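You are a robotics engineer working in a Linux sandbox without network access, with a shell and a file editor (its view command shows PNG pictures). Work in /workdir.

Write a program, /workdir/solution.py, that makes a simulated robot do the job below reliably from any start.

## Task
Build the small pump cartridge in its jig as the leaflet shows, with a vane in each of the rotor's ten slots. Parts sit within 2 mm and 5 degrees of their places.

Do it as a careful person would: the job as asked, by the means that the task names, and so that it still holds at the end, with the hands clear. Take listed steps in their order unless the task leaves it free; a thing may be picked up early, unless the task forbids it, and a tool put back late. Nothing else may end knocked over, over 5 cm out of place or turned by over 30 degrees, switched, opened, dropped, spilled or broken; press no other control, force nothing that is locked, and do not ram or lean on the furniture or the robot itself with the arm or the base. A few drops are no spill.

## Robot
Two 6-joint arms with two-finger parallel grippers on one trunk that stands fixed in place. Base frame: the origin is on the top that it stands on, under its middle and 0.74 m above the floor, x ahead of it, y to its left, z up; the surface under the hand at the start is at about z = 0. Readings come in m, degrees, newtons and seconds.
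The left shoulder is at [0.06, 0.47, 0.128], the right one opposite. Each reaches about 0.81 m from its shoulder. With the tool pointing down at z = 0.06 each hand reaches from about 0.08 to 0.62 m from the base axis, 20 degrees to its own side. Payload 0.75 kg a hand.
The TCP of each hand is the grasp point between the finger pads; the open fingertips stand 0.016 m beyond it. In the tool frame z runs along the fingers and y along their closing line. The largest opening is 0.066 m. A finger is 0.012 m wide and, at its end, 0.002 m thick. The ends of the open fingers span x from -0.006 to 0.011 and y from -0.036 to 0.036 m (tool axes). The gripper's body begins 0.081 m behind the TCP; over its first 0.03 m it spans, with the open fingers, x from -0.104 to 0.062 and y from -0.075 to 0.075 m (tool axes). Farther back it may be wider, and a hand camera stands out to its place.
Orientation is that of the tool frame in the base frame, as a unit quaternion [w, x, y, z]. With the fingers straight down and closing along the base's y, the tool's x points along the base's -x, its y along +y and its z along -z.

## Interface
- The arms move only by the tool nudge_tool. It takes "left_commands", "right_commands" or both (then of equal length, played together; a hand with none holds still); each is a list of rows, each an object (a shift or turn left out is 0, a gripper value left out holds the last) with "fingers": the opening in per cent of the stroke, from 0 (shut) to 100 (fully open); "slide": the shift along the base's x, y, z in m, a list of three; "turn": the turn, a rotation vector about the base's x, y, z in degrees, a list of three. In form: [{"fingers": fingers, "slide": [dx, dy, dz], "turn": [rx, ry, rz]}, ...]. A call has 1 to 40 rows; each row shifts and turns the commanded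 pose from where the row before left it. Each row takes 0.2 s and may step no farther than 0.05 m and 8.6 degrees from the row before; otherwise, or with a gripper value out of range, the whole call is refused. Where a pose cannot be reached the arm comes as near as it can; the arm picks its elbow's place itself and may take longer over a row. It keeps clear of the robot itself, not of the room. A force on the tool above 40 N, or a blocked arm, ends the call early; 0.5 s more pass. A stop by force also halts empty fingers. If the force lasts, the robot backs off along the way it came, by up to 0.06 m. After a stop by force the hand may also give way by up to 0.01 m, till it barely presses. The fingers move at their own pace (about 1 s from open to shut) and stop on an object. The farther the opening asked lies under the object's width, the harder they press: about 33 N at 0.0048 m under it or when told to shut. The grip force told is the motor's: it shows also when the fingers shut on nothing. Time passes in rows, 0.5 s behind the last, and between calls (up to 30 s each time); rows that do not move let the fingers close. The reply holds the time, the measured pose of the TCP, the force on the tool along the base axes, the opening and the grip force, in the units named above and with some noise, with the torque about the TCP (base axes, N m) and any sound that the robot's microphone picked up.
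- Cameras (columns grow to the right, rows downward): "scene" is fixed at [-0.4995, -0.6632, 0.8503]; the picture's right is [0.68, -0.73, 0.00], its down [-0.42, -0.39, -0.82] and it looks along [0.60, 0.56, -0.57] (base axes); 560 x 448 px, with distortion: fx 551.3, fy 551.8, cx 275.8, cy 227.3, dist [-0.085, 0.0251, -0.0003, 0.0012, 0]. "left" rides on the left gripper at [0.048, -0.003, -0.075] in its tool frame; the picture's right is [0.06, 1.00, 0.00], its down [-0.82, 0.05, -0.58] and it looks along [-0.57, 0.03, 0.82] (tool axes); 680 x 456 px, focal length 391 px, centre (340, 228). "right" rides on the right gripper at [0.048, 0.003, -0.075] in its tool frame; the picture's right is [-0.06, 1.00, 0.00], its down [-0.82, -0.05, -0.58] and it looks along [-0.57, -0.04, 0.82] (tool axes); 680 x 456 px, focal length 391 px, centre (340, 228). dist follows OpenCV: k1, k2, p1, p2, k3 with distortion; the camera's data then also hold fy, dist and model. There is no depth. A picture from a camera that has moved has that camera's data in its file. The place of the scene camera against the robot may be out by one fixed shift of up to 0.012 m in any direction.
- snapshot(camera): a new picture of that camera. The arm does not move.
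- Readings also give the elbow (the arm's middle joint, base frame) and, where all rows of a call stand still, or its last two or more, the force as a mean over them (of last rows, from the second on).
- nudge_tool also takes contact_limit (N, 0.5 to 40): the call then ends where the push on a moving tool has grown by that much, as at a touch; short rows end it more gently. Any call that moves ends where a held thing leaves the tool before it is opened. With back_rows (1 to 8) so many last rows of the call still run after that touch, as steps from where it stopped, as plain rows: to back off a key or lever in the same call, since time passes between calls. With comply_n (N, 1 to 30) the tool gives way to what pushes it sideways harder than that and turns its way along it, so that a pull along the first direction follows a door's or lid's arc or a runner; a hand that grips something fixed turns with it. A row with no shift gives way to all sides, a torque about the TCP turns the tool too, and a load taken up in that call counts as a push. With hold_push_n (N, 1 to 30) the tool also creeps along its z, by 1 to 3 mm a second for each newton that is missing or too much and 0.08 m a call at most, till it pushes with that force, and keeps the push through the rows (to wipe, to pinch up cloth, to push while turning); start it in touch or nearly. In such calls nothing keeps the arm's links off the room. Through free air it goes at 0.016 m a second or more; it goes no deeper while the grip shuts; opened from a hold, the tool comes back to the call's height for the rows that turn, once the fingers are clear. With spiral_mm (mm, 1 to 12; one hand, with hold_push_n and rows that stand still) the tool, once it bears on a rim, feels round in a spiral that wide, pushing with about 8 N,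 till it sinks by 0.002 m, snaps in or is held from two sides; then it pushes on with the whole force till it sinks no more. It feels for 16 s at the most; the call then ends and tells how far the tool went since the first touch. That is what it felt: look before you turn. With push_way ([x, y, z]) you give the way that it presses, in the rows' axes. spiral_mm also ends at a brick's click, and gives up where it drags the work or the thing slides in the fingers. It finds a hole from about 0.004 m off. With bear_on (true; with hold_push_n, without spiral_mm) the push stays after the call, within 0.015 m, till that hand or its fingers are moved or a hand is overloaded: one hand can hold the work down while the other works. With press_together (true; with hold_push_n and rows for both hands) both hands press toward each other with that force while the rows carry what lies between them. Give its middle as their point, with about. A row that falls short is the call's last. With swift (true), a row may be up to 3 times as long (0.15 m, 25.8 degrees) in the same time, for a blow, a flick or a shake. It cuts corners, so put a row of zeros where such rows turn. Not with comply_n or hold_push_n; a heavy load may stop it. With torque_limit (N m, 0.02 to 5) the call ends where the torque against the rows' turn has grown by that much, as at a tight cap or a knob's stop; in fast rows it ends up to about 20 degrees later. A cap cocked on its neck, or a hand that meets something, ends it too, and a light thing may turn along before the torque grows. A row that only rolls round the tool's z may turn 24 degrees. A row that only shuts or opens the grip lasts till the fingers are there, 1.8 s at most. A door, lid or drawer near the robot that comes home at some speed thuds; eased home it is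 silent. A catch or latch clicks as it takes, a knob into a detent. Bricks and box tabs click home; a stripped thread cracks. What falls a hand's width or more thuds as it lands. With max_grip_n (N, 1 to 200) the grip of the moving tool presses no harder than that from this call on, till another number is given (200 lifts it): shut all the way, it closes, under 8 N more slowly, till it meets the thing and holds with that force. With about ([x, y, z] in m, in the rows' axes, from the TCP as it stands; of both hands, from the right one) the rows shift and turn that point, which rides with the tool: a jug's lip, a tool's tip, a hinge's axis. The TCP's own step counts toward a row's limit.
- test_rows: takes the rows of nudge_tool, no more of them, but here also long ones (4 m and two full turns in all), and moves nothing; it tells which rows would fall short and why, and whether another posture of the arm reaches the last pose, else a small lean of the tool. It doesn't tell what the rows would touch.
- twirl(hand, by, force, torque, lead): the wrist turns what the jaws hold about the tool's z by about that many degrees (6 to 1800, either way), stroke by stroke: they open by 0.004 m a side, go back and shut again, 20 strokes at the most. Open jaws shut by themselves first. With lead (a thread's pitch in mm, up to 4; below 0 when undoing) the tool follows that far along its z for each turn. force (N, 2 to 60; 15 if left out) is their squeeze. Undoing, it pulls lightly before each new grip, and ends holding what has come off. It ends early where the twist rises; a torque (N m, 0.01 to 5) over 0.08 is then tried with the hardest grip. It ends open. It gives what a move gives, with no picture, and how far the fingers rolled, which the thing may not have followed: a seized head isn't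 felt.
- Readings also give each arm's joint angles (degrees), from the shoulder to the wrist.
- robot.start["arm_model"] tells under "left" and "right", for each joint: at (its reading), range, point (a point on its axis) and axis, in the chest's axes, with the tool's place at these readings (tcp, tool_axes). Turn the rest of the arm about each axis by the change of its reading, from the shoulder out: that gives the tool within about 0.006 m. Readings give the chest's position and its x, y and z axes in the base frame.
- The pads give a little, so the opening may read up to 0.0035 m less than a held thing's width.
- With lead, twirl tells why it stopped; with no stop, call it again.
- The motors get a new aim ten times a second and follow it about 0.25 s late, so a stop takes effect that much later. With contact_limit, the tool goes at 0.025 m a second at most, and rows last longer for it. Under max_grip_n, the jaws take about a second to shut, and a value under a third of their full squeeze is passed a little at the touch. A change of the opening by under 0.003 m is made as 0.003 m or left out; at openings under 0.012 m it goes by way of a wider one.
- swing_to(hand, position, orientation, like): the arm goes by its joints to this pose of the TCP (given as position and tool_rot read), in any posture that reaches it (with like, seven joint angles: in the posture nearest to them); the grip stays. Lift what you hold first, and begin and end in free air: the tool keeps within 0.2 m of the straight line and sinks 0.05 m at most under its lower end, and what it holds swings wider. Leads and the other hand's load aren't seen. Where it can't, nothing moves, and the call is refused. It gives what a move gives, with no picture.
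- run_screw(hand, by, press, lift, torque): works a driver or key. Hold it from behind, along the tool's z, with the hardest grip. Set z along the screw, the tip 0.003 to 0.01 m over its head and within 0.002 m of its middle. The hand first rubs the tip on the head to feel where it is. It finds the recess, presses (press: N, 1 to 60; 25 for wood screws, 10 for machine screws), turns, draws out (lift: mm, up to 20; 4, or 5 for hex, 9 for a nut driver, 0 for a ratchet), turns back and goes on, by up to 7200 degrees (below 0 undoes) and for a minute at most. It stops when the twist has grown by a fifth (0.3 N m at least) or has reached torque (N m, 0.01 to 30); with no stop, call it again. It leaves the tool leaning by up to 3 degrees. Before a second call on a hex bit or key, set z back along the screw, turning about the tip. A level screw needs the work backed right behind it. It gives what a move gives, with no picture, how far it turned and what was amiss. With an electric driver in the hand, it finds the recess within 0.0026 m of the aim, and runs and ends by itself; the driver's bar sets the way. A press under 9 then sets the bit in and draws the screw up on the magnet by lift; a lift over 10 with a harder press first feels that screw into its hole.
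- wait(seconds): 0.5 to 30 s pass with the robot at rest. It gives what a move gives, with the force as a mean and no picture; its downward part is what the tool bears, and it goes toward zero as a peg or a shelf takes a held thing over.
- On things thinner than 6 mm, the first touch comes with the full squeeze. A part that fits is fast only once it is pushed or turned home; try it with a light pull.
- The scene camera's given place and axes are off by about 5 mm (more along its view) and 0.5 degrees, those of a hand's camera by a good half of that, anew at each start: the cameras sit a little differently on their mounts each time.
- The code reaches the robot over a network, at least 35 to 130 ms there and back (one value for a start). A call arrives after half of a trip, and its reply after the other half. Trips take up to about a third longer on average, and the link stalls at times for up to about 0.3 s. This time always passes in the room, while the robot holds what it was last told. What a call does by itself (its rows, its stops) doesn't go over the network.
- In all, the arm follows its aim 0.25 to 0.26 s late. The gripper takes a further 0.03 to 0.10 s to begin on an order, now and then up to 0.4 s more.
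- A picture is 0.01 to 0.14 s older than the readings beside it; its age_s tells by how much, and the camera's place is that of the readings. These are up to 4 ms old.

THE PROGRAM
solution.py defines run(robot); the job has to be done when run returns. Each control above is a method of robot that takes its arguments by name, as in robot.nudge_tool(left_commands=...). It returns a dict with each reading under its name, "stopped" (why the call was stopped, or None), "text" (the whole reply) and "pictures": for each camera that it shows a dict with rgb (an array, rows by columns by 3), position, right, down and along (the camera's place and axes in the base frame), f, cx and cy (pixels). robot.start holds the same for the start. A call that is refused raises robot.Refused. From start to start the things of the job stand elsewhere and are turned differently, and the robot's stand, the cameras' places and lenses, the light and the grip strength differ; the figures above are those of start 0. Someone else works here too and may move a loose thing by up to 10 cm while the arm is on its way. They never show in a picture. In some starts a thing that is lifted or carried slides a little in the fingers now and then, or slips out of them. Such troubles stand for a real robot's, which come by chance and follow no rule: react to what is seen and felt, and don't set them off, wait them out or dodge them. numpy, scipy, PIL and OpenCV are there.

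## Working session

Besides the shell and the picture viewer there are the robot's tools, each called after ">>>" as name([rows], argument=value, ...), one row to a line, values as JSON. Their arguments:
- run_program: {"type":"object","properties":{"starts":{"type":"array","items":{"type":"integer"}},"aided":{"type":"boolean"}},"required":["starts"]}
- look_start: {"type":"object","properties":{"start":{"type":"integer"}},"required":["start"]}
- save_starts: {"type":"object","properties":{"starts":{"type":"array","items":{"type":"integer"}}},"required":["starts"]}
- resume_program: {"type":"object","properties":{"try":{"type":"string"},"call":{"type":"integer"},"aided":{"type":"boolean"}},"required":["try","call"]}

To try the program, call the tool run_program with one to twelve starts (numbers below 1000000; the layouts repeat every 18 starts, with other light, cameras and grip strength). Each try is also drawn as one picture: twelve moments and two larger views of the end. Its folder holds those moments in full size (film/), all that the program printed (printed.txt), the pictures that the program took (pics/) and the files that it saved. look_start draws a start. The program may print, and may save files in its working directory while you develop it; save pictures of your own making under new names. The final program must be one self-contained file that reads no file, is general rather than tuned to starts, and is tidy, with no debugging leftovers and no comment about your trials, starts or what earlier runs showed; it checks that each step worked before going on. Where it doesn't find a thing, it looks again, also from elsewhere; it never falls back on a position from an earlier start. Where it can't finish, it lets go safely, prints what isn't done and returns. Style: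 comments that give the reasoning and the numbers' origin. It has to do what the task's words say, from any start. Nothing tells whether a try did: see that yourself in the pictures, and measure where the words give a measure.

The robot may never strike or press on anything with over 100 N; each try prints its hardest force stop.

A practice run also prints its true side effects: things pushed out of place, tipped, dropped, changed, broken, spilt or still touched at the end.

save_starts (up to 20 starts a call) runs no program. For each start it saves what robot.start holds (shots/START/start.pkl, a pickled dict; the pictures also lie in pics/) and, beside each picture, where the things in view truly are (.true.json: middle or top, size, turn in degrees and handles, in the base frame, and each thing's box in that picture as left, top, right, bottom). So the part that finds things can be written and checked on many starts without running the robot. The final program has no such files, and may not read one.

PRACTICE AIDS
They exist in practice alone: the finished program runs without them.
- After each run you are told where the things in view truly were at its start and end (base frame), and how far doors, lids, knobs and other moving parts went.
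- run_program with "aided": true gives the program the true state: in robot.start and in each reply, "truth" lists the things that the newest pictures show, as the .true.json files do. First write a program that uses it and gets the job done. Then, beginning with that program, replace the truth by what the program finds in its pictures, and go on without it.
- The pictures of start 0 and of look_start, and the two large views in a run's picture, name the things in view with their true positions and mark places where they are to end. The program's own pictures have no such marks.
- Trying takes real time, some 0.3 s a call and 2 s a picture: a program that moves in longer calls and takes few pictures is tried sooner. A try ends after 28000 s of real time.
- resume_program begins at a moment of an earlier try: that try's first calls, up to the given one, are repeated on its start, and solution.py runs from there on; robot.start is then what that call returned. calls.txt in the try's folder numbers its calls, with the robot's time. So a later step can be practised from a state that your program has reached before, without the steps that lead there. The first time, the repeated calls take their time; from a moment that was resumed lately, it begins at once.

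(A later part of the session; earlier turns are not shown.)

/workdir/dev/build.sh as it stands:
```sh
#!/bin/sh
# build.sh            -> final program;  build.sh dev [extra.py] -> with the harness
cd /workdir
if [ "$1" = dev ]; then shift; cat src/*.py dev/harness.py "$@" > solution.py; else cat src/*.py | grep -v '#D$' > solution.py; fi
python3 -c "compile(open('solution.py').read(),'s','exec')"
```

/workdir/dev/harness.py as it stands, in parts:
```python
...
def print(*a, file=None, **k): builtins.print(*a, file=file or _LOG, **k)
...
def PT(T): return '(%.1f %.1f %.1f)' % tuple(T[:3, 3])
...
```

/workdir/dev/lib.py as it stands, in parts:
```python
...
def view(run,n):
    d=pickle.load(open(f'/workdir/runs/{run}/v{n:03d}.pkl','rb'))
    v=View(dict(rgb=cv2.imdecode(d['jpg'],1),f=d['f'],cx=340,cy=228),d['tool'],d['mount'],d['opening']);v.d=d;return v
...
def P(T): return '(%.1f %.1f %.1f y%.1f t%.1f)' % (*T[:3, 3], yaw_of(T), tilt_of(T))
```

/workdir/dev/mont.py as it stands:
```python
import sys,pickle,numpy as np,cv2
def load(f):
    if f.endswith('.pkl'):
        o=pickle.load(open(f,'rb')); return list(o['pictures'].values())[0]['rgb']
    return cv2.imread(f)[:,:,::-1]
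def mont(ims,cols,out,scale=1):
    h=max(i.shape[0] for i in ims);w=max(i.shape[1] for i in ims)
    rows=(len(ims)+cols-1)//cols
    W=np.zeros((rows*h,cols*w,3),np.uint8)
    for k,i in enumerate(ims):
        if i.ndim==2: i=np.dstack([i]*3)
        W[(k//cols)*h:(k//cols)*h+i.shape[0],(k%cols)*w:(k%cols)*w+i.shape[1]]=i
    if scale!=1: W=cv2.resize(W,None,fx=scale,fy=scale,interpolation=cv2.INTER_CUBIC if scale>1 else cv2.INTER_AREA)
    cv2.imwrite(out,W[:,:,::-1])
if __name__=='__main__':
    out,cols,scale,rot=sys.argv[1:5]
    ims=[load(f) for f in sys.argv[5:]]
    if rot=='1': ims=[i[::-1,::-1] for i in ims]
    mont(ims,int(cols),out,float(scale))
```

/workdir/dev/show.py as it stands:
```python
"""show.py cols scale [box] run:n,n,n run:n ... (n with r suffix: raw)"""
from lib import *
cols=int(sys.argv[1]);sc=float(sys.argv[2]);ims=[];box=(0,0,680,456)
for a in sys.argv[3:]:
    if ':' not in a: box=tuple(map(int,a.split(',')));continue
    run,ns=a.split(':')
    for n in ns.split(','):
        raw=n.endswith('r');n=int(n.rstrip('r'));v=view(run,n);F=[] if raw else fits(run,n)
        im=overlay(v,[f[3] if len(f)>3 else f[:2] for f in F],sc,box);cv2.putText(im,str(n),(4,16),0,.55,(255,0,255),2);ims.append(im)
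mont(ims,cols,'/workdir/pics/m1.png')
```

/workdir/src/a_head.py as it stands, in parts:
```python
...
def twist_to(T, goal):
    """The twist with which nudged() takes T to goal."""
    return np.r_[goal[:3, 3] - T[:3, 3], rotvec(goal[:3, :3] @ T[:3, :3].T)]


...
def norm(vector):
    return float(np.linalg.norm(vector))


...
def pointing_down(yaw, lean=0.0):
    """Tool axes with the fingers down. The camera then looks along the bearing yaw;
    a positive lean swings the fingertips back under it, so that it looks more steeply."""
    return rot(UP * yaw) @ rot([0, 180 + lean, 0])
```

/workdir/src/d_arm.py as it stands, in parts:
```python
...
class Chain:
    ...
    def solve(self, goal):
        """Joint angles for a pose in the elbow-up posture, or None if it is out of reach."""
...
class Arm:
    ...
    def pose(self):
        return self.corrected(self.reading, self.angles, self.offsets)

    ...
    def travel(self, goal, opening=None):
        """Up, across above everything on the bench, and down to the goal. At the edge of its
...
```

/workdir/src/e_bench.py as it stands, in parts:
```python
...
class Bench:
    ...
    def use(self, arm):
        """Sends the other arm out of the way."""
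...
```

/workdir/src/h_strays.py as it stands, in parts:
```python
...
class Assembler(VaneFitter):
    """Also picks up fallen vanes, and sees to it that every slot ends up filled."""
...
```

```bash
cd /workdir && for d in runs/031_start* runs/032_start*; do if grep -q '^RELAY' $d/log.txt; then echo "=== $d"; awk '/^RELAY/{p=1} /^EMPTY|^VANE/{p=0} p' $d/log.txt | grep '^RELAY\|entry\|sink\|find block\|^held\|!!\|^The\|at grasp' | cut -c1-110; fi; done | grep -v "^held" | awk '/032_start110/{s=1;next} /^===/{s=0} !s' | head -220
```

```text
=== runs/031_start101
RELAY right 9 35.89441776979446 0 0 7 0
 v68 find block (244.2 -26.7 1.0 y-4.5 t0.5) sc 0.65 n151
at grasp [ 0.51 -0.37 -2.66 -0.07 -0.28 -0.04]
 v69 find block (244.2 -26.6 1.3 y-4.6 t0.1) sc 0.67 n124
  entry [ 0.04 -0.31  2.61 -0.09 -0.14  0.05]
  sink 3.2 3.0 (267.0 -28.7 49.6) [-0.1  0.1  2.2]
  sink -0.1 -0.2 (267.0 -28.6 46.3) [0.8 1.5 3.1]
=== runs/031_start74
RELAY right 0 38.032012424952825 0 0 8 0
 v67 find block (306.6 -14.2 -1.0 y-1.0 t0.5) sc 0.71 n192
at grasp [-0.63  0.28 -1.07 -0.07 -0.08 -0.11]
 v68 find block (306.3 -15.1 -0.4 y-0.8 t0.4) sc 0.71 n148
  entry [ 0.53  0.11  2.52  0.36 -0.03 -0.16]
  sink 4.4 3.0 (328.0 15.1 50.6) [-0.4 -0.3  2.4]
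  sink 0.4 -1.4 (327.5 14.7 46.6) [0.9 1.9 2.6]
=== runs/031_start92
RELAY right 0 39.45143880985976 0 0 8 0
 v67 find block (305.7 -10.8 1.3 y-2.7 t0.8) sc 0.75 n199
at grasp [ 0.2   0.49 -0.03  0.16  0.01  0.07]
 v68 find block (304.1 -9.6 2.9 y-2.6 t0.3) sc 0.77 n133
  entry [ 0.18 -0.09  2.15 -0.2   0.27  0.44]
  sink 2.6 2.6 (328.4 17.8 52.0) [2.1 1.9 1.6]
  sink 1.0 0.0 (328.6 17.9 50.4) [1.2 1.8 2.4]
  sink 0.5 -1.0 (328.6 17.9 49.9) [2.  1.8 2.4]
=== runs/032_start115
RELAY left 9 80.38273825214078 -15 180 8 180
 v72 find block (127.2 42.4 -2.2 y-25.9 t0.7) sc 0.70 n232
at grasp [0.3  0.46 0.85 0.04 0.02 0.6 ]
 v73 find block (127.9 42.3 -1.8 y-26.2 t0.7) sc 0.64 n231
  entry [ 0.07 -0.35  3.51 -0.07  0.05 -0.38]
  sink 9.1 3.0 (158.7 58.4 55.0) [ 1.3 -0.6 17.6]
 v74 find block (128.0 41.5 -1.3 y-26.7 t1.2) sc 0.67 n229
  entry [-0.02  0.5   2.83  0.1  -0.12  0.18]
  sink 2.2 2.2 (157.1 60.6 49.0) [ 0.5 -2.   2. ]
  sink -0.8 0.0 (157.4 60.7 46.0) [ 1.2 -1.9  3.1]
=== runs/032_start119
RELAY right 5 38.24023606056713 0 0 8 180
 v64 find block (247.0 -10.7 4.1 y-1.3 t0.4) sc 0.77 n147
at grasp [-0.2   0.21 -1.27  0.17 -0.07 -0.15]
 v65 find block (247.3 -10.7 3.1 y-1.5 t0.0) sc 0.70 n199
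  entry [ 0.78  0.82  3.27  0.16 -0.04  0.13]
  sink 11.5 3.0 (264.2 21.0 60.7) [ 2.8  5.2 15. ]
 v66 find block (246.9 -11.2 3.2 y-1.6 t0.9) sc 0.78 n182
  entry [-0.46  0.19 -5.44  0.03  0.14 -0.05]
  sink 3.0 3.0 (262.1 17.9 52.9) [2.1 5.8 1.1]
  sink 2.9 0.0 (262.1 18.4 52.8) [1.8 4.7 2. ]
  sink 2.6 -2.9 (262.8 19.5 52.5) [2.1 2.2 2.8]
  sink 2.4 -4.4 (262.8 19.6 52.3) [-1.5 -2.8  3.1]
RELAY right 0 29.64662185434704 -8 180 3 180
 v67 find block (247.1 -9.7 4.4 y-0.6 t0.1) sc 0.78 n167
at grasp [-0.77  0.93 -2.73  0.16  0.26  0.24]
 v68 find block (246.8 -9.0 3.7 y-1.0 t0.7) sc 0.78 n125
  entry [ 0.23  0.26  3.61 -0.03  0.11  0.2 ]
  sink 1.1 1.1 (226.3 20.7 50.1) [0.5 2.2 3.6]
  sink -0.6 0.0 (226.2 20.6 48.4) [ 0.4 -0.3  5.3]
=== runs/032_start83
RELAY right 5 40.12837545750813 -8 180 3 180
 v68 find block (246.1 -9.9 4.5 y-2.6 t1.1) sc 0.75 n238
at grasp [ 0.51  0.03 -1.4  -0.14  0.03 -0.69]
 v69 find block (246.8 -10.2 5.0 y-2.4 t0.6) sc 0.75 n120
  entry [-0.53 -0.99  2.51 -0.57  0.08 -0.06]
  sink 8.7 3.0 (228.1 20.8 60.1) [ 2.2  5.  14.8]
  sink 8.8 1.7 (228.1 21.1 60.1) [ 2.   3.9 16.3]
 v70 find block (246.9 -9.8 4.8 y-2.5 t0.6) sc 0.77 n119
  entry [-0.42 -0.19  1.75 -0.19 -0.16  0.07]
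  sink 4.4 3.0 (226.7 20.1 55.7) [0.7 2.1 3.3]
  sink 0.5 -1.4 (226.8 20.7 51.8) [0.9 1.8 3.7]
RELAY right 0 30.52308120937947 0 180 8 180
 v71 find block (246.6 -9.8 5.6 y-2.2 t0.2) sc 0.71 n194
at grasp [ 0.25 -0.68 -0.88  0.09  0.02 -0.2 ]
 v72 find block (246.5 -11.0 4.5 y-2.5 t0.9) sc 0.73 n192
  entry [ 0.21 -0.3   3.68 -0.02 -0.1   0.44]
  sink 3.3 3.0 (262.6 18.9 54.8) [2.6 3.6 4.1]
  sink 0.7 -0.3 (262.3 19.2 52.2) [1.3 0.8 3.2]
=== runs/032_start99
RELAY right 9 48.93644641765033 -8 180 2 180
 v75 find block (247.7 -68.0 -1.1 y23.6 t0.8) sc 0.65 n215
at grasp [ 1.2   1.81 -0.8   0.43 -0.39 -0.12]
 v76 find block (248.2 -65.2 1.0 y23.5 t0.4) sc 0.64 n132
  entry [ 0.25 -0.25  1.86 -0.21 -0.17 -0.52]
  sink 8.1 3.0 (231.4 -72.6 55.9) [ 0.5  0.3 16. ]
  sink 8.0 1.1 (231.3 -72.8 55.8) [ 0.4  0.7 16.9]
 v77 find block (248.3 -65.1 0.6 y23.5 t0.3) sc 0.64 n133
  entry [-0.72  0.13  2.23  0.07  0.1   0.56]
  sink 8.6 3.0 (232.2 -72.1 56.0) [-1.7 -1.5 11.9]
  sink 8.6 1.6 (232.3 -71.8 56.0) [ 0.4 -1.2 15.5]
 v78 find block (248.7 -65.5 0.6 y23.1 t1.1) sc 0.60 n135
  entry [-0.02  0.95  3.39  0.12 -0.11 -0.19]
  sink 3.1 3.0 (230.5 -74.6 50.6) [0.9 0.9 2.3]
  sink 0.2 -0.1 (230.4 -75.1 47.7) [0.7 2.3 2.4]
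```

```bash
cd /workdir && grep -n "" runs/032_start102/log.txt | grep  "VANE\|find block\|^[0-9]*:The\|STATION\|at grasp" | cut -c1-190 | head -70; grep -n "" runs/032_start115/log.txt | grep -B8 "pocket is empty" | cut -c1-190
```

```text
12:at grasp [ 0.48  0.46  1.26 -0.21  0.23 -0.01]
42:at grasp [-0.8  -0.67 -0.75 -0.15 -0.25 -0.41]
97: v28 find block (237.1 -80.5 0.6 y-31.1 t1.0) sc 0.76 n302
98: v29 find block (239.0 -80.6 2.2 y-31.3 t0.7) sc 0.71 n217
129: v30 find block (238.0 -80.1 -0.3 y-31.0 t0.7) sc 0.82 n244
134:STATION right (-100, 1, array([29.69, 29.13, 28.54, 27.91, 27.48, 29.3 , 28.76, 28.17, 27.6 , 27.28]))
135:VANE Move(cost=np.float64(33.08076037959273), number=9, side=180, lean=-47, slot=np.float64(288.0), facing=180, turn=np.float64(25.78339861720633)) 270
136: v31 find block (241.5 -81.0 0.6 y-31.8 t1.0) sc 0.79 n164
140:at grasp [-0.09 -0.62 -1.16 -0.19  0.26  0.06]
158:VANE Move(cost=np.float64(22.679868741893912), number=4, side=180, lean=-47, slot=np.float64(252.0), facing=180, turn=np.float64(34.249655780217495)) 262
159: v34 find block (233.3 -82.9 0.6 y-27.8 t0.0) sc 0.00 n0
160:The vanes: the block is no longer where it was.
161: v35 find block (237.0 -80.9 0.0 y-31.1 t0.8) sc 0.72 n298
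162: v36 find block (238.6 -80.8 0.9 y-31.3 t0.8) sc 0.79 n251
221: v39 find block (236.4 -80.8 0.3 y-31.1 t0.3) sc 0.76 n250
222: v40 find block (238.6 -80.7 2.0 y-31.4 t0.8) sc 0.69 n237
253: v41 find block (237.9 -80.6 -0.4 y-31.1 t0.8) sc 0.80 n252
258:STATION right (-100, 1, array([29.99, 29.44, 28.84, 28.2 , 27.74, 29.61, 29.07, 28.48, 27.89, 27.54]))
259:VANE Move(cost=np.float64(28.899894718268584), number=4, side=180, lean=-47, slot=np.float64(252.0), facing=180, turn=np.float64(33.92768907144034)) 262
260: v42 find block (241.4 -81.6 0.9 y-31.4 t0.9) sc 0.86 n96
264:at grasp [-0.14  0.06 -0.71 -0.39 -0.29  0.39]
282:VANE Move(cost=np.float64(25.30909300428789), number=3, side=180, lean=-47, slot=np.float64(216.0), facing=180, turn=np.float64(39.43683938214207)) 257
283: v45 find block (235.6 -75.3 0.9 y-27.4 t0.0) sc 0.00 n17
284:The vanes: the block is no longer where it was.
285: v46 find block (236.1 -81.1 0.2 y-30.9 t0.7) sc 0.71 n297
286: v47 find block (238.4 -81.2 1.1 y-31.0 t0.7) sc 0.79 n259
317: v48 find block (236.3 -81.7 -2.0 y-30.8 t1.1) sc 0.81 n248
349: v51 find block (235.8 -81.3 0.3 y-30.9 t0.2) sc 0.77 n250
350: v52 find block (238.1 -82.1 2.4 y-30.9 t0.6) sc 0.72 n248
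381: v53 find block (237.0 -81.5 -0.6 y-30.7 t0.6) sc 0.79 n254
386:STATION right (-100, 1, array([30.07, 29.52, 28.93, 28.29, 27.82, 29.68, 29.14, 28.56, 27.97, 27.62]))
387:VANE Move(cost=np.float64(29.596761962209605), number=8, side=180, lean=-47, slot=np.float64(216.0), facing=180, turn=np.float64(38.55216752723669)) 257
388: v54 find block (241.2 -82.0 0.8 y-31.7 t1.0) sc 0.72 n211
392:at grasp [ 0.54  0.05 -1.17 -0.   -0.34  0.03]
409:VANE Move(cost=np.float64(27.899417746667027), number=3, side=180, lean=-47, slot=np.float64(180.0), facing=180, turn=np.float64(41.30051969040608)) 255
410: v57 find block (243.2 -69.1 0.7 y-34.5 t0.0) sc 0.00 n0
411:The vanes: the block is no longer where it was.
412: v58 find block (236.3 -81.5 0.2 y-30.9 t0.9) sc 0.71 n297
413: v59 find block (238.1 -81.3 1.0 y-31.2 t0.8) sc 0.79 n258
472: v62 find block (235.8 -81.4 0.2 y-30.9 t0.2) sc 0.78 n248
473: v63 find block (237.8 -82.5 2.9 y-30.9 t1.1) sc 0.68 n256
504: v64 find block (237.2 -81.7 -0.6 y-31.0 t0.8) sc 0.77 n259
509:STATION right (-100, 1, array([30.22, 29.66, 29.07, 28.43, 27.99, 29.83, 29.29, 28.71, 28.13, 27.79]))
510:VANE Move(cost=np.float64(34.28761138465268), number=3, side=180, lean=-47, slot=np.float64(180.0), facing=180, turn=np.float64(41.81652645813142)) 254
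511: v65 find block (240.6 -81.9 0.7 y-31.7 t1.2) sc 0.76 n117
515:at grasp [-0.59 -0.29 -0.12  0.04  0.21  0.19]
568:VANE Move(cost=np.float64(28.261427905635088), number=2, side=180, lean=-47, slot=np.float64(144.0), facing=180, turn=np.float64(37.425909726541136)) 259
569: v71 find block (245.2 -73.5 0.6 y-30.6 t0.0) sc 0.93 n37
573:The vanes: its pocket is empty.
574: v72 find block (237.2 -81.5 0.2 y-31.3 t1.2) sc 0.73 n284
575: v73 find block (238.4 -80.7 0.7 y-31.3 t0.8) sc 0.77 n264
634: v76 find block (236.2 -81.0 0.2 y-31.1 t0.1) sc 0.78 n249
635: v77 find block (238.5 -81.8 2.4 y-31.2 t0.7) sc 0.72 n252
666: v78 find block (237.2 -81.1 -0.8 y-31.2 t0.7) sc 0.75 n262
671:STATION right (-100, 1, array([29.93, 29.38, 28.78, 28.14, 27.67, 29.55, 29.01, 28.42, 27.83, 27.47]))
672:VANE Move(cost=np.float64(28.87221588540141), number=7, side=180, lean=-47, slot=np.float64(144.0), facing=180, turn=np.float64(36.70310512724143)) 259
673: v79 find block (242.1 -81.7 1.0 y-31.8 t0.9) sc 0.66 n229
677:at grasp [ 0.39 -0.34 -0.89 -0.12 -0.07  0.07]
695:VANE Move(cost=np.float64(25.36429272597195), number=2, side=180, lean=-47, slot=np.float64(108.0), facing=180, turn=np.float64(38.931577633970505)) 257
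696: v82 find block (242.3 -67.8 1.0 y-31.9 t0.0) sc 0.09 n27
697:The vanes: the block is no longer where it was.
698: v83 find block (237.0 -80.5 0.2 y-31.2 t0.7) sc 0.72 n296
699: v84 find block (238.5 -80.6 1.0 y-31.4 t0.8) sc 0.76 n265
758: v87 find block (236.3 -80.8 0.1 y-31.1 t0.2) sc 0.77 n250
759: v88 find block (238.4 -81.7 2.5 y-31.1 t1.1) sc 0.70 n254
790: v89 find block (237.5 -80.7 -0.7 y-31.1 t0.8) sc 0.74 n271
795:STATION right (-100, 1, array([30.02, 29.46, 28.87, 28.23, 27.73, 29.64, 29.09, 28.51, 27.9 , 27.52]))
796:VANE Move(cost=np.float64(32.117802468257835), number=2, side=180, lean=-47, slot=np.float64(108.0), facing=180, turn=np.float64(39.76368295576941)) 256
797: v90 find block (241.7 -81.2 1.3 y-31.7 t1.2) sc 0.75 n120
801:at grasp [-0.25 -0.15  0.29 -0.05  0.23 -0.03]
188: v39 fit rotor (274.3 151.8 32.8 y40.3 t1.6) sc 0.61 n249
189: v39 find rotor (273.9 152.5 32.3 y38.9 t0.8) sc 0.61 n249
190:   slot 252.0 74 53
191:VANE Move(cost=np.float64(23.27620727578423), number=2, side=180, lean=-47, slot=np.float64(216.0), facing=180, turn=np.float64(39.490418764947776)) 257
192: v40 find block (138.9 31.8 0.1 y-24.2 t0.0) sc 0.90 n41
193: v40 fit vane (121.5 39.6 4.1 y155.7 t0.0) sc 0.06 n56
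194: v40 fit vane (121.5 39.6 4.1 y155.8 t4.0) sc 0.03 n55
195: v40 fit vane (121.5 39.5 4.1 y155.8 t4.0) sc 0.05 n64
196:The vanes: its pocket is empty.
```

```bash
cd /workdir && cat dev/lib.py dev/harness.py dev/t5.py | head -230
```

```text
"""offline helpers: loads the src files into one namespace"""
import sys,glob,pickle,time; sys.path.insert(0,'/workdir/dev')
for _f in sorted(glob.glob('/workdir/src/[a-y]_*.py')): exec(compile(open(_f).read(),_f,'exec'))
from mont import mont
np.set_printoptions(linewidth=200,suppress=True,precision=2)
def rd(r,h):
    w,x,y,z=r[h+'_tool_rot'];return pose(np.array(r[h+'_position'])*1000,Rotation.from_quat([x,y,z,w]).as_matrix())
def nominal(h):
    s=1 if h=='left' else -1
    al=unit(np.array([-.5738,.0345*s,.8183]));ri=np.array([.06*s,.9982,0]);ri=unit(ri-al*(ri@al))
    return pose([47.6,-2.9*s,-75.7],np.array([ri,np.cross(al,ri),al]).T)
def overlay(v,items,s=2,box=None,rot180=True):
    L=[it if isinstance(it,np.ndarray) else (v.outline(it[0],it[1],it[2] if len(it)>2 else ())[1]) for it in items]
    uv=np.vstack(L+[np.zeros((0,2))])
    if box is None and len(uv): lo=np.maximum(uv.min(0)-12,0).astype(int);hi=np.minimum(uv.max(0)+12,[679,455]).astype(int)
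    else: box=box or (0,0,680,456);lo,hi=np.array(box[:2]),np.array(box[2:])
    im=cv2.resize(v.rgb[lo[1]:hi[1],lo[0]:hi[0]].astype(np.uint8),None,fx=s,fy=s,interpolation=cv2.INTER_CUBIC).copy()
    for k,u_ in enumerate(L):
        for u in u_: cv2.circle(im,tuple(np.round(((u-lo+.5)*s-.5)*16).astype(int)),10 if s<3 else 14,[(255,0,0),(0,255,0),(255,255,0),(255,0,255),(0,255,255)][k%5],-1,cv2.LINE_AA,4)
    return im[::-1,::-1].copy() if rot180 else im
SH={s.name:s for s in(JIG,ROTOR,RING,COVER,BLOCK,VANE)}
def view(run,n):
    d=pickle.load(open(f'/workdir/runs/{run}/v{n:03d}.pkl','rb'))
    v=View(dict(rgb=cv2.imdecode(d['jpg'],1),f=d['f'],cx=340,cy=228),d['tool'],d['mount'],d['opening']);v.d=d;return v
def fits(run,n): return [(SH.get(f[1]),*f[2:]) for f in pickle.load(open(f'/workdir/runs/{run}/fits.pkl','rb')) if f[0]==n]
def PT(T): return '(%.1f %.1f %.1f)' % tuple(T[:3, 3])
def P(T): return '(%.1f %.1f %.1f y%.1f t%.1f)' % (*T[:3, 3], yaw_of(T), tilt_of(T))

# ---- DEV HARNESS (not in the final program)
import pickle, time, traceback
np.set_printoptions(linewidth=200, suppress=True, precision=2)
import builtins
_LOG = open('log.txt', 'a', buffering=1)
def print(*a, file=None, **k): builtins.print(*a, file=file or _LOG, **k)
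DEV = dict(n=0, calls=0, verbose=1)
_look = Arm.look
def _dev_look(self):
    v = _look(self); DEV['n'] += 1; v.n = DEV['n']; v.side = self.side
    pickle.dump(dict(jpg=cv2.imencode('.png', v.rgb.astype(np.uint8))[1], f=v.focal, tool=v.tool, mount=self.mount, opening=self.opening, side=self.side,
                     reading=self.reading, angles=self.angles, t=self.reply['time_s']), open('v%03d.pkl' % v.n, 'wb'))
    return v
Arm.look = _dev_look
FITS = []
def P(T): return '(%.1f %.1f %.1f y%.1f t%.1f)' % (*T[:3, 3], yaw_of(T), tilt_of(T))
def PT(T): return '(%.1f %.1f %.1f)' % tuple(T[:3, 3])
_depth = [0]
def _wrap(name):
    orig = getattr(View, name)
    def f(self, shape, *a, **k):
        _depth[0] += 1
        try: s = orig(self, shape, *a, **k)
        finally: _depth[0] -= 1
        if not _depth[0]:
            n = getattr(self, 'n', 0); others = k.get('others', a[2] if name == 'fit' and len(a) > 2 else a[4] if name == 'find' and len(a) > 4 else ()); FITS.append((n, shape.name, s.pose, s.score, self.outline(shape, s.pose, others)[1].astype(np.float32)))
            pickle.dump(FITS, open('fits.pkl', 'wb'))
            if DEV['verbose']: print(' v%d %s %s %s sc %.2f n%d' % (n, name, shape.name, P(s.pose), s.score, s.seen))
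        return s
    setattr(View, name, f)
_wrap('fit'); _wrap('find')
_note = Arm.note
MOVES = []
def _dev_note(self, reply):
    _note(self, reply); DEV['calls'] += 1
    with open('moves.txt', 'a') as f:
        print('%d t%.1f %s %s F%s w%.1f g%.0f %s' % (DEV['calls'], reply['time_s'], self.side[0], PT(self.pose), np.round(self.force), self.opening, reply[self.side + '_grip_force'], DEV.pop('sent', '')), file=f)
    extra = {k: v for k, v in reply.items() if 'sound' in k or 'heard' in k}
    if self.stopped or extra: print(' !! t%.1f' % reply['time_s'], self.side, self.stopped, extra, PT(self.pose))
Arm.note = _dev_note
_play = Arm.play
def _dev_play(self, twists, opening=None, rest=1):
    options=''
    DEV['sent'] = 'sent %d %s %s %s' % (len(twists), np.round(np.sum(twists, 0), 1) if len(twists) else '', '' if opening is None else 'op%.1f' % opening, options or '')
    return _play(self, twists, opening, rest)
Arm.play = _dev_play
def save_state(b, name):
    d = dict(places=b.places, built={k: v[1] for k, v in b.built.items()}, stock=b.stock, empty=b.empty, active=b.active.side,
             arms=[dict(offsets=a.offsets, mount=a.mount, lead=a.lead, jig=a.jig, mount_known=a.mount_known) for a in b.arms])
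    pickle.dump(d, open(name + '.pkl', 'wb')); print('STATE', name, 'time', b.active.reply['time_s'])
def load_state(b, path):
    d = pickle.load(open(path, 'rb')); S = {s.name: s for s in (ROTOR, FILLED_RING, COVER)}
    b.places, b.stock, b.empty = d["places"], d["stock"], d["empty"]; b.built = {k: (S[k], v) for k, v in d['built'].items()}
    for a, s in zip(b.arms, d['arms']):
        a.__dict__.update(s)
        if a.side == d['active']: b.active = a
def fix_start(robot, s):
    st = pickle.load(open('/workdir/shots/%d/start.pkl' % s, 'rb'))
    for k in st: robot.start.setdefault(k, st[k])
    robot.start['pictures'] = st['pictures']
# ---- injected drops
import random
DROP = dict(rate=None, left=0, rng=random.Random(), tag='')
_play2 = Arm.play
def truth(robot, word):
    for cam in ('scene',):
        for t in robot.snapshot(camera=cam).get('truth', []):
            if word in t['name'] and (word != 'vane' or t['name'] == 'small vane' and (t['tilt'] > 8 or not 0.019 < t['centre'][2] < 0.023 and abs(t['centre'][2] - .049) > .002)):
                print('TRUTH', t['name'], np.array(t['centre']) * 1000, 'yaw', t['yaw'], 'tilt', t['tilt'])
def _drop_play(self, twists, opening=None, rest=1):
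    if self.holding and opening is None and DROP['left'] > 0 and len(twists):
        t = DROP['rng'].expovariate(DROP['rate']) / 0.2
        if t < len(twists) + 5:
            n = min(int(t), len(twists)); DROP['left'] -= 1; w = self.opening
            _play2(self, list(twists[:n]), None, 0) if n else None
            print('DROP', DROP['tag'], PT(self.pose), 'jig', PT(self.jig))
            _play2(self, [], max(w + 4, 12.5), 3); p = self.reading
            if w > 11: _play2(self, [np.r_[0, 0, 6, 0, 0, 0]] * 3, None, 1)
            truth(self.robot, DROP['tag'])
            raise Slip('it slipped out of the fingers')
    return _play2(self, twists, opening, rest)
Arm.play = _drop_play
from t3 import *
def one(a):
    s,seed=a
    b=bench(s,Assembler);t=time.time();rng=np.random.default_rng(seed)
    for k in('rotor','ring'): del b.places[k]
    sh=rng.normal(0,9,2) if seed else np.zeros(2)
    for k in('jig','block'): b.places[k]=nudged(b.places[k],np.r_[sh,0,0,0,rng.normal(0,2)*(seed>0)])
    b.active=b.arms[1];b.built['rotor']=ROTOR,level(UP*32,18)
    out=[str(sh.round())]
    b.ready=lambda arm:None;b.locate=lambda *a:None;b.take_vane=lambda arm,n,*a:(b.stock.remove(n),out.append('R%s%d'%(arm.side[0],n)));b.pocket=lambda arm,sh,h,n,s:(b.stock.add(n),out.append('>%d'%n))
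    for arm in b.arms: arm.lift=lambda h:None
    for _ in range(4):
      if not b.empty: break
      try:
        st=b.choose_station();out.append('[%s %d %d]'%(st.arm.side[0],st.bearing,st.way))
        while b.empty:
            if st.costs[list(b.stock)].min()>AWKWARD and b.relay(st): break
            m=b.choose_move(st)
            out.append('%d:%.0f/%d'%(m.number,m.cost,m.lean)+('' if abs(wrap(m.slot+b.turned-st.bearing))<1 and abs(m.turn-36*st.way)<1 else '/%.0f/%.0f'%(wrap(m.slot+b.turned),m.turn))+('' if m.facing else 'F'))
            b.stock.remove(m.number);b.empty.remove(m.slot);b.built['rotor']=ROTOR,b.built['rotor'][1]@level((0,0,0),m.turn)
      except Trouble as e: out.append(str(e)[:20])
    return '%d '%(s)+' '.join(out)+' %.0fs'%(time.time()-t)+(' FAIL' if b.empty else '')
from multiprocessing import Pool
for l in Pool(2).map(one,[(int(a),k) for a in sys.argv[2:] or range(18) for k in eval(sys.argv[1])],1): print(l)
```

```bash
cd /workdir && python3 dev/show.py 2 0.8 032_start102:31,34,42,45 && cd dev && python3 -c "
from lib import *
for n in (31,34,42,45,54,57,65,71):
    v=view('032_start102',n);print(n,P(v.tool),v.d['angles'])
"; grep -n "" ../runs/032_start102/moves.txt | awk '{print}' | sed -n 1,0p
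```

```text
31 (316.9 -58.0 78.8 y148.8 t133.1) [  41.4   37.9   74.2   43.5   87.  -118.5]
34 (286.9 -38.9 109.1 y142.1 t131.3) [  44.7   33.1   77.6   47.    84.7 -117.3]
42 (283.6 -42.0 79.2 y148.4 t133.3) [  45.5   35.3   78.8   44.9   82.8 -117.4]
45 (269.5 -64.1 110.0 y143.5 t131.8) [  44.2   27.7   86.6   46.5   83.  -120.2]
54 (300.2 -86.4 78.2 y148.6 t133.4) [  40.3   32.3   84.5   43.1   84.4 -122.8]
57 (273.1 -64.6 107.5 y142.6 t131.0) [  43.6   28.3   86.4   47.3   83.  -120.7]
65 (269.2 -66.7 78.4 y148.2 t133.2) [  44.5   30.4   87.8   45.1   80.6 -120.9]
71 (256.5 -91.2 103.1 y145.8 t131.5) [  42.7   23.8   94.9   46.7   81.3 -122.5]
1:1 t0.0 l (315.7 157.8 280.8) F[-0. -1.  0.] w66.1 g0 
```

View /workdir/pics/m1.png

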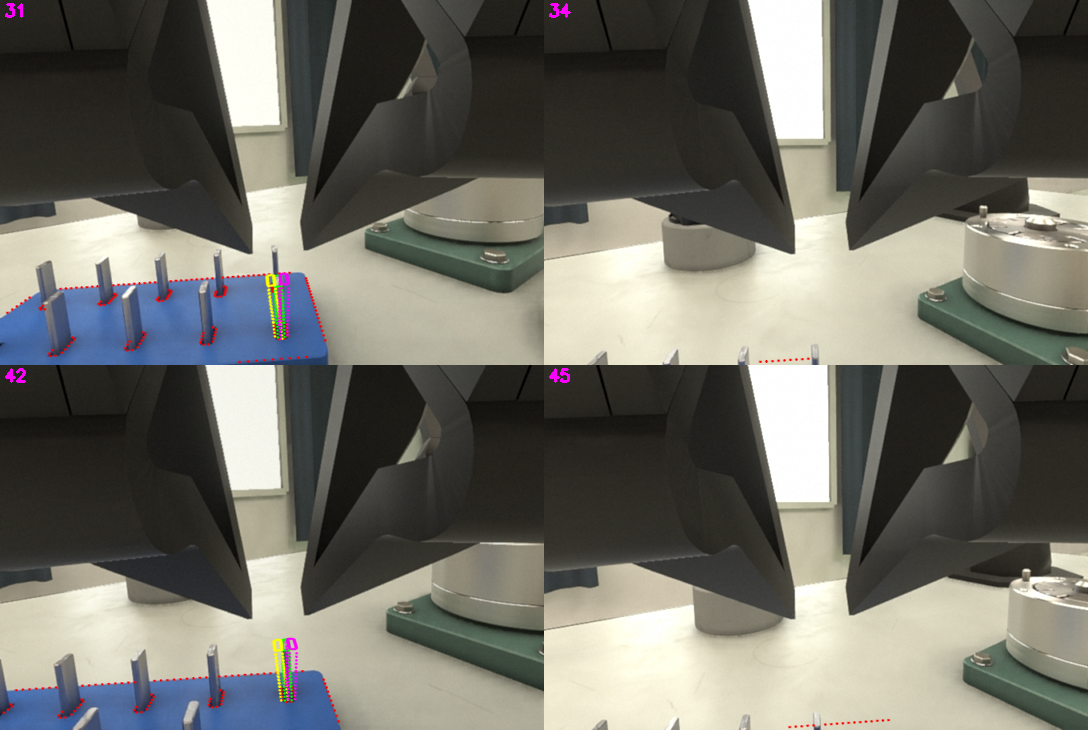

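```bash
cd /workdir && ls dev; grep -l test_rows dev/*.py; python3 - <<'E'
import pickle,numpy as np
st=pickle.load(open('shots/0/start.pkl','rb'))
m=st['arm_model']['left']
for k in m: print(k,m[k])
E
grep -h "PLAN\|^The\|find rotor" runs/032_start95/log.txt | head -20; head -3 runs/032_start95/log.txt | cut -c1-300
```

```text
base.py
build.sh
cover.pkl
crop.py
e.py
e1.py
e2.py
e3.py
e4.py
e5.py
e6.py
e7.py
ed.py
finger.pkl
g1.py
g2.py
g3.py
g4.py
g5.py
g6.py
geo.py
harness.py
i1.py
i2.py
i3.py
i4.py
id.pkl
layouts.py
lib.py
mont.py
plate.pkl
plot.py
ring.pkl
rotor.pkl
s1.py
s2.py
s3.py
show.py
stat.py
sum.sh
t1.py
t10.py
t11.py
t12.py
t13.py
t14.py
t15.py
t16.py
t17.py
t18.py
t19.py
t2.py
t3.py
t4.py
t5.py
t6.py
t7.py
t8.py
t9.py
u1.py
u2.py
u3.py
u4.py
vs.py
x1.py
x10.py
x2.py
x3.py
x4.py
x5.py
x6.py
x7.py
x8.py
x9.py
dev/x2.py
at [52.47, 19.22, 0.0, 64.18, 0.05, 97.57, 52.1]
range [[-175.0, 175.0], [-104.0, 70.0], [0.0, 0.0], [2.0, 178.0], [-175.0, 175.0], [-105.0, 126.0], [-175.0, 175.0]]
point [[0.06, 0.47, -0.048], [0.06, 0.47, 0.0], [0.06, 0.47, 0.0], [0.1544, 0.3471, 0.2637], [0.2754, 0.1895, 0.2867], [0.336, 0.1107, 0.2982], [0.3348, 0.1121, 0.1934]]
axis [[0.0, 0.0, -1.0], [0.793, 0.6092, 0.0], [0.0, 0.0, 0.0], [0.793, 0.6092, 0.0], [-0.6051, 0.7878, -0.1149], [0.7931, 0.6091, -0.0009], [0.0111, -0.0129, 0.9999]]
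slides [False, False, False, False, False, False, False]
tcp [0.3338, 0.1133, 0.0985]
tool_axes [[-0.9999, 0.0057, 0.0104], [0.0058, 0.9999, 0.0129], [-0.0103, 0.0129, -0.9999]]
 v15 find rotor (45.5 200.9 0.3 y-3.4 t0.7) sc 0.71 n294
PLAN rotor 24.596295890251955 left 342.0 lean 32.0
 v16 find rotor (47.4 186.5 -1.5 y1.7 t0.9) sc 0.09 n285
The rotor: it is no longer where it was.
 v17 find rotor (-38.5 163.9 -0.1 y-6.1 t0.4) sc 0.67 n295
The rotor: no arm reaches both it and the jig.
 v18 find rotor (-34.9 164.7 1.6 y-5.1 t0.5) sc 0.70 n295
The rotor: no arm reaches both it and the jig.
 v19 find rotor (-34.7 164.4 1.7 y-5.0 t0.4) sc 0.70 n295
The rotor: no arm reaches both it and the jig.
 v20 find rotor (-34.8 164.6 1.7 y-5.1 t0.4) sc 0.69 n295
The rotor: no arm reaches both it and the jig.
 v21 find rotor (-34.8 164.7 1.7 y-5.3 t0.3) sc 0.68 n295
The rotor: no arm reaches both it and the jig.
 v22 find rotor (-34.9 164.3 1.8 y-5.3 t0.4) sc 0.70 n295
The rotor: no arm reaches both it and the jig.
 v23 find rotor (-34.6 165.0 1.7 y-5.1 t0.3) sc 0.70 n295
The rotor: no arm reaches both it and the jig.
 v0 fit fingers (1.7 -1.6 -2.8 y0.2 t0.1) sc 0.98 n114
 v0 fit fingers (-3.4 -0.9 2.9 y-0.2 t0.1) sc 0.96 n114
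{'mast': '(0.0 0.0 0.0 y0.0 t0.0)', 'jig': '(265.5 159.3 3.6 y-1.7 t0.0)', 'cover': '(293.4 300.0 2.2 y63.5 t0.0)', 'rotor': '(33.9 208.0 1.3 y-4.2 t0.0)', 'ring': '(293.0 454.6 -2.2 y25.5 t0.0)', 'block': '(243.3 -68.6 2.8 y22.0 t0.0)'}
```

View /workdir/start0/pics/000_scene.png

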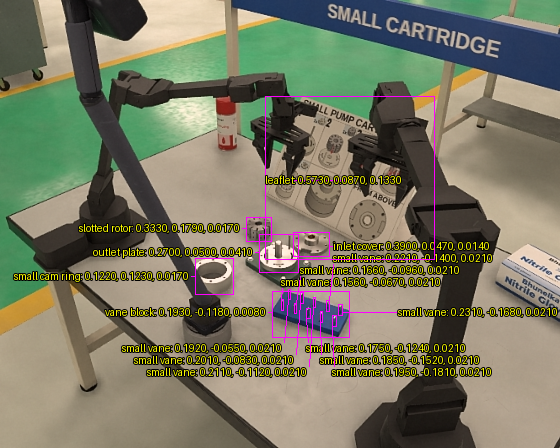

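```bash
cd /workdir && cat dev/x2.py | head -40; cat > dev/x11.py <<'E'
def run(robot):
    b=Assembler(robot);arm=b.arms[0];b.use(arm)
    arm.travel(pose([250,200,150],pointing_down(180)))
    def test(goal):
        tw=twist_to(arm.reading,goal)
        n=int(max(norm(tw[:3])/45,norm(tw[3:])/8))+1
        rows=[{"slide":(tw[:3]/1000/n).tolist(),"turn":(tw[3:]/n).tolist()}]*n
        r=robot.test_rows(left_commands=rows)
        a=arm.chain.solve(goal)
        print(PT(goal),n,None if a is None else a.round(),'::',r['text'][:420].replace('\n',' | '))
    for x,y in((150,165),(110,165),(60,165),(0,165),(-40,165),(-40,220),(-40,120)):
        for lean in(0,-25,-45):
            for z in (40,120):
                test(pose([x,y,z],pointing_down(180,lean)))
E
sh dev/build.sh dev dev/x11.py
```

```text
import re
def rows_to(a,b,n):
    tw=twist_to(a,b);return [{'slide':(tw[:3]/n/1000).tolist(),'turn':(tw[3:]/n).tolist()}]*n
def run(robot):
    b=Bench(robot);L=b.arms[0];b.use(L)
    L.travel(pose([200,160,200],pointing_down(0)))
    for p in((75,27,60),(100,36,60),(140,50,60),(122,123,45),(90,160,45),(40,198,45),(65,143,45),(0,250,45),(-50,250,45),(40,198,200)):
        E=pose(p,pointing_down(0))
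        r=robot.test_rows(left_commands=rows_to(L.reading,E,1));print(p,L.chain.solve(E),r['text'][28:])
    for p in((90,160,150),(40,198,150),(-20,250,150)):
        try:
            L.note(robot.swing_to(hand='left',position=[x/1000 for x in p],orientation=[0,0,1,0]));print('swung',p,L.pose[:3,3],L.angles);robot.snapshot(camera='scene')
            r=robot.test_rows(left_commands=[{'slide':[0,0,-.01]}]*10);print(r['text'])
        except robot.Refused as e: print('refused',p,e)
    L.travel(pose([135,170,200],pointing_down(0)));robot.snapshot(camera='scene')
    L.play([np.r_[-5.,0,0,0,0,0]]*8);print(L.reply['text'][:500]);robot.snapshot(camera='scene')
```

>>> run_program(starts=[95])

```text
start 95: the program ran to its end; ended at 17 s after 46 calls; force stops 0; side effects: none; picture: runs/033_start95/film.png
truly, at the start (base frame, m): slotted rotor middle [0.04, 0.198, 0.017], turned -147.0 degrees; small cam ring middle [0.302, 0.461, 0.017], turned -63.0 degrees; inlet cover middle [0.293, 0.291, 0.014], turned 155.0 degrees; small vane middle [0.205, -0.033, 0.021], turned 23.0 degrees; small vane middle [0.216, -0.06, 0.021], turned 23.0 degrees; small vane middle [0.228, -0.088, 0.021], turned 23.0 degrees; small vane middle [0.24, -0.116, 0.021], turned 23.0 degrees; small vane middle [0.251, -0.143, 0.021], turned 23.0 degrees; small vane middle [0.24, -0.018, 0.021], turned 23.0 degrees; small vane middle [0.251, -0.045, 0.021], turned 23.0 degrees; small vane middle [0.263, -0.073, 0.021], turned 23.0 degrees; small vane middle [0.275, -0.101, 0.021], turned 23.0 degrees; small vane middle [0.286, -0.128, 0.021], turned 23.0 degrees; outlet plate middle [0.27, 0.15, 0.041], turned -90.0 degrees; vane block middle [0.245, -0.08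, 0.008], turned -67.0 degrees; leaflet middle [0.535, 0.079, 0.133], turned -71.0 degrees
truly, at the end (base frame, m): slotted rotor middle [0.04, 0.198, 0.017], turned -147.0 degrees; small cam ring middle [0.302, 0.461, 0.017], turned -63.0 degrees; inlet cover middle [0.293, 0.291, 0.014], turned 155.0 degrees; small vane middle [0.205, -0.033, 0.021], turned 23.0 degrees; small vane middle [0.216, -0.06, 0.021], turned 23.0 degrees; small vane middle [0.228, -0.088, 0.021], turned 23.0 degrees; small vane middle [0.24, -0.116, 0.021], turned 23.0 degrees; small vane middle [0.251, -0.143, 0.021], turned 23.0 degrees; small vane middle [0.24, -0.018, 0.021], turned 23.0 degrees; small vane middle [0.251, -0.045, 0.021], turned 23.0 degrees; small vane middle [0.263, -0.073, 0.021], turned 23.0 degrees; small vane middle [0.275, -0.101, 0.021], turned 23.0 degrees; small vane middle [0.286, -0.128, 0.021], turned 23.0 degrees; outlet plate middle [0.27, 0.15, 0.041], turned -90.0 degrees; leaflet middle [0.535, 0.079, 0.133], turned -71.0 degrees; vane block middle [0.245, -0.08, 0.008], turned -67.0 degrees
```

```bash
cd /workdir && cut -c1-330 runs/033_start95/log.txt
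```

```text
 v0 fit fingers (1.7 -1.6 -2.8 y0.2 t0.1) sc 0.98 n114
 v0 fit fingers (-3.4 -0.9 2.9 y-0.2 t0.1) sc 0.96 n114
(150.0 165.0 40.0) 4 [  74.    4.  124.   -0.   52. -106.] :: every row is in reach
(150.0 165.0 120.0) 3 [  74.   -4.  116.   -0.   68. -106.] :: every row is in reach
(150.0 165.0 40.0) 4 [  60.   12.  118.   24.   66. -132.] :: every row is in reach
(150.0 165.0 120.0) 3 [  60.    3.  111.   22.   80. -126.] :: every row is in reach
(150.0 165.0 40.0) 6 [  53.   21.  112.   35.   80. -144.] :: every row is in reach
(150.0 165.0 120.0) 6 [  53.   12.  107.   34.   91. -136.] :: every row is in reach
(110.0 165.0 40.0) 5 [ 81.   3. 126.  -0.  52. -99.] :: left hand would fall short: row 5 (row 5: the arm would meet the robot's body; short by 0.027 m and 0.0 degrees; no clear posture reaches the last pose from here; it does with the tool turned by [-11.0, 11.0, 0.0] degrees about the base axes)
(110.0 165.0 120.0) 4 [ 81.  -5. 117.  -0.  68. -99.] :: left hand would fall short: row 4 (row 4: the arm would meet the robot's body; short by 0.023 m and 0.0 degrees; no clear posture reaches the last pose from here; it does with the tool turned by [-11.0, 11.0, 0.0] degrees about the base axes)
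(110.0 165.0 40.0) 5 [  66.    9.  122.   26.   63. -128.] :: every row is in reach
(110.0 165.0 120.0) 4 [  66.    0.  115.   23.   77. -122.] :: every row is in reach
(110.0 165.0 40.0) 6 [  58.   18.  117.   38.   76. -142.] :: every row is in reach
(110.0 165.0 120.0) 6 [  58.    8.  113.   37.   87. -133.] :: every row is in reach
(60.0 165.0 40.0) 5 [ 90.   2. 126.  -0.  52. -90.] :: left hand would fall short: row 4, 5 (row 4: the arm would meet the robot's body; short by 0.036 m and 0.0 degrees; no clear posture reaches the last pose from here; it does with the tool turned by [-21.0, 21.0, -1.0] degrees about the base axes)
(60.0 165.0 120.0) 5 [ 90.  -6. 118.  -0.  68. -90.] :: left hand would fall short: row 4, 5 (row 4: the arm would meet the robot's body; short by 0.032 m and 0.0 degrees; no clear posture reaches the last pose from here; it does with the tool turned by [-21.0, 21.0, -1.0] degrees about the base axes)
(60.0 165.0 40.0) 5 [  75.    6.  125.   28.   59. -123.] :: every row is in reach
(60.0 165.0 120.0) 5 [  75.   -3.  118.   25.   73. -115.] :: every row is in reach
(60.0 165.0 40.0) 6 [  65.   15.  123.   43.   71. -140.] :: every row is in reach
(60.0 165.0 120.0) 6 [  65.    5.  118.   40.   83. -130.] :: every row is in reach
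(0.0 165.0 40.0) 7 [101.   3. 125.  -0.  52. -79.] :: left hand would fall short: row 4, 5, 6, 7 (row 4: the arm would meet the robot's body; short by 0.022 m and 0.0 degrees; no clear posture reaches the last pose from here)
(0.0 165.0 120.0) 6 [101.  -5. 117.  -0.  68. -79.] :: left hand would fall short: row 4, 5, 6 (row 4: the arm would meet the robot's body; short by 0.043 m and 0.0 degrees; no clear posture reaches the last pose from here)
(0.0 165.0 40.0) 7 [  85.    5.  128.   31.   54. -115.] :: left hand would fall short: row 6, 7 (row 6: the arm would meet the robot's body; short by 0.035 m and 3.0 degrees; no clear posture reaches the last pose from here; it does with the tool turned by [-19.0, 21.0, 8.0] degrees about the base axes)
(0.0 165.0 120.0) 6 [  85.   -4.  120.   27.   69. -106.] :: left hand would fall short: row 5, 6 (row 5: the arm would meet the robot's body; short by 0.027 m and 2.0 degrees; no clear posture reaches the last pose from here; it does with the tool turned by [-19.0, 21.0, 8.0] degrees about the base axes)
(0.0 165.0 40.0) 7 [  75.   12.  127.   49.   65. -136.] :: every row is in reach
(0.0 165.0 120.0) 6 [  75.    1.  122.   45.   76. -124.] :: every row is in reach
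(-40.0 165.0 40.0) 7 [108.   5. 123.  -0.  52. -72.] :: left hand would fall short: row 4, 5, 6, 7 (row 4: the arm would meet the robot's body; short by 0.045 m and 0.0 degrees; no clear posture reaches the last pose from here)
(-40.0 165.0 120.0) 7 [108.  -3. 115.  -0.  68. -72.] :: left hand would fall short: row 4, 5, 6, 7 (row 4: the arm would meet the robot's body; short by 0.042 m and 0.0 degrees; no clear posture reaches the last pose from here)
(-40.0 165.0 40.0) 7 [  93.    5.  128.   33.   51. -109.] :: left hand would fall short: row 5, 6, 7 (row 5: the arm would meet the robot's body; short by 0.038 m and 3.0 degrees; no clear posture reaches the last pose from here)
(-40.0 165.0 120.0) 7 [ 93.  -5. 120.  28.  65. -99.] :: left hand would fall short: row 5, 6, 7 (row 5: the arm would meet the robot's body; short by 0.035 m and 3.0 degrees; no clear posture reaches the last pose from here)
(-40.0 165.0 40.0) 7 [  82.   11.  129.   53.   61. -134.] :: left hand would fall short: row 6, 7 (row 6: the arm would meet the robot's body; short by 0.01 m and 1.0 degrees; no clear posture reaches the last pose from here; it does with the tool turned by [0.0, 15.0, 0.0] degrees about the base axes)
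(-40.0 165.0 120.0) 7 [  82.   -0.  124.   48.   72. -120.] :: left hand would fall short: row 6, 7 (row 6: the arm would meet the robot's body; short by 0.009 m and 1.0 degrees; no clear posture reaches the last pose from here; it does with the tool turned by [0.0, 15.0, 0.0] degrees about the base axes)
(-40.0 220.0 40.0) 7 [112.  -4. 134.  -0.  50. -68.] :: left hand would fall short: row 4, 5, 6, 7 (row 4: the arm would meet the robot's body; short by 0.041 m and 0.0 degrees; no clear posture reaches the last pose from here)
(-40.0 220.0 120.0) 7 [112. -13. 125.  -0.  68. -68.] :: left hand would fall short: row 4, 5, 6, 7 (row 4: the arm would meet the robot's body; short by 0.038 m and 0.0 degrees; no clear posture reaches the last pose from here)
(-40.0 220.0 40.0) 7 [  94.   -4.  139.   34.   49. -110.] :: left hand would fall short: row 5, 6, 7 (row 5: the arm would meet the robot's body; short by 0.025 m and 2.0 degrees; no clear posture reaches the last pose from here; it does with the tool turned by [0.0, 30.0, -1.0] degrees about the base axes)
(-40.0 220.0 120.0) 7 [ 94. -15. 131.  28.  65. -99.] :: left hand would fall short: row 5, 6, 7 (row 5: the arm would meet the robot's body; short by 0.024 m and 2.0 degrees; no clear posture reaches the last pose from here; it does with the tool turned by [0.0, 30.0, -1.0] degrees about the base axes)
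(-40.0 220.0 40.0) 7 [  81.    3.  141.   54.   60. -138.] :: left hand would fall short: row 7 (row 7: the arm would meet the robot's body; short by 0.033 m and 5.0 degrees; no clear posture reaches the last pose from here; it does with the tool turned by [-8.0, 11.0, 7.0] degrees about the base axes)
(-40.0 220.0 120.0) 7 [  81.  -10.  135.   47.   72. -122.] :: left hand would fall short: row 7 (row 7: the arm would meet the robot's body; short by 0.031 m and 5.0 degrees; no clear posture reaches the last pose from here; it does with the tool turned by [-8.0, 11.0, 7.0] degrees about the base axes)
(-40.0 120.0 40.0) 8 [106.  11. 113.  -0.  55. -74.] :: left hand would fall short: row 4, 5, 6, 7, 8 (row 4: the arm would meet the robot's body; short by 0.029 m and 0.0 degrees; no clear posture reaches the last pose from here)
(-40.0 120.0 120.0) 7 [106.   4. 106.  -0.  70. -74.] :: left hand would fall short: row 3, 4, 5, 6, 7 (row 3: the arm would meet the robot's body; short by 0.005 m and 0.0 degrees; no clear posture reaches the last pose from here)
(-40.0 120.0 40.0) 8 [  93.   11.  118.   31.   54. -107.] :: left hand would fall short: row 5, 6, 7, 8 (row 5: the arm would meet the robot's body; short by 0.019 m and 1.0 degrees; no clear posture reaches the last pose from here)
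(-40.0 120.0 120.0) 7 [ 93.   3. 111.  27.  67. -99.] :: left hand would fall short: row 5, 6, 7 (row 5: the arm would meet the robot's body; short by 0.043 m and 3.0 degrees; no clear posture reaches the last pose from here)
(-40.0 120.0 40.0) 8 [  83.   17.  119.   52.   63. -130.] :: left hand would fall short: row 7, 8 (row 7: the arm would meet the robot's body; short by 0.03 m and 4.0 degrees; no clear posture reaches the last pose from here; it does with the tool turned by [-15.0, 21.0, 14.0] degrees about the base axes)
(-40.0 120.0 120.0) 7 [  83.    7.  114.   47.   73. -118.] :: left hand would fall short: row 6, 7 (row 6: the arm would meet the robot's body; short by 0.023 m and 3.0 degrees; no clear posture reaches the last pose from here; it does with the tool turned by [-15.0, 21.0, 14.0] degrees about the base axes)
```

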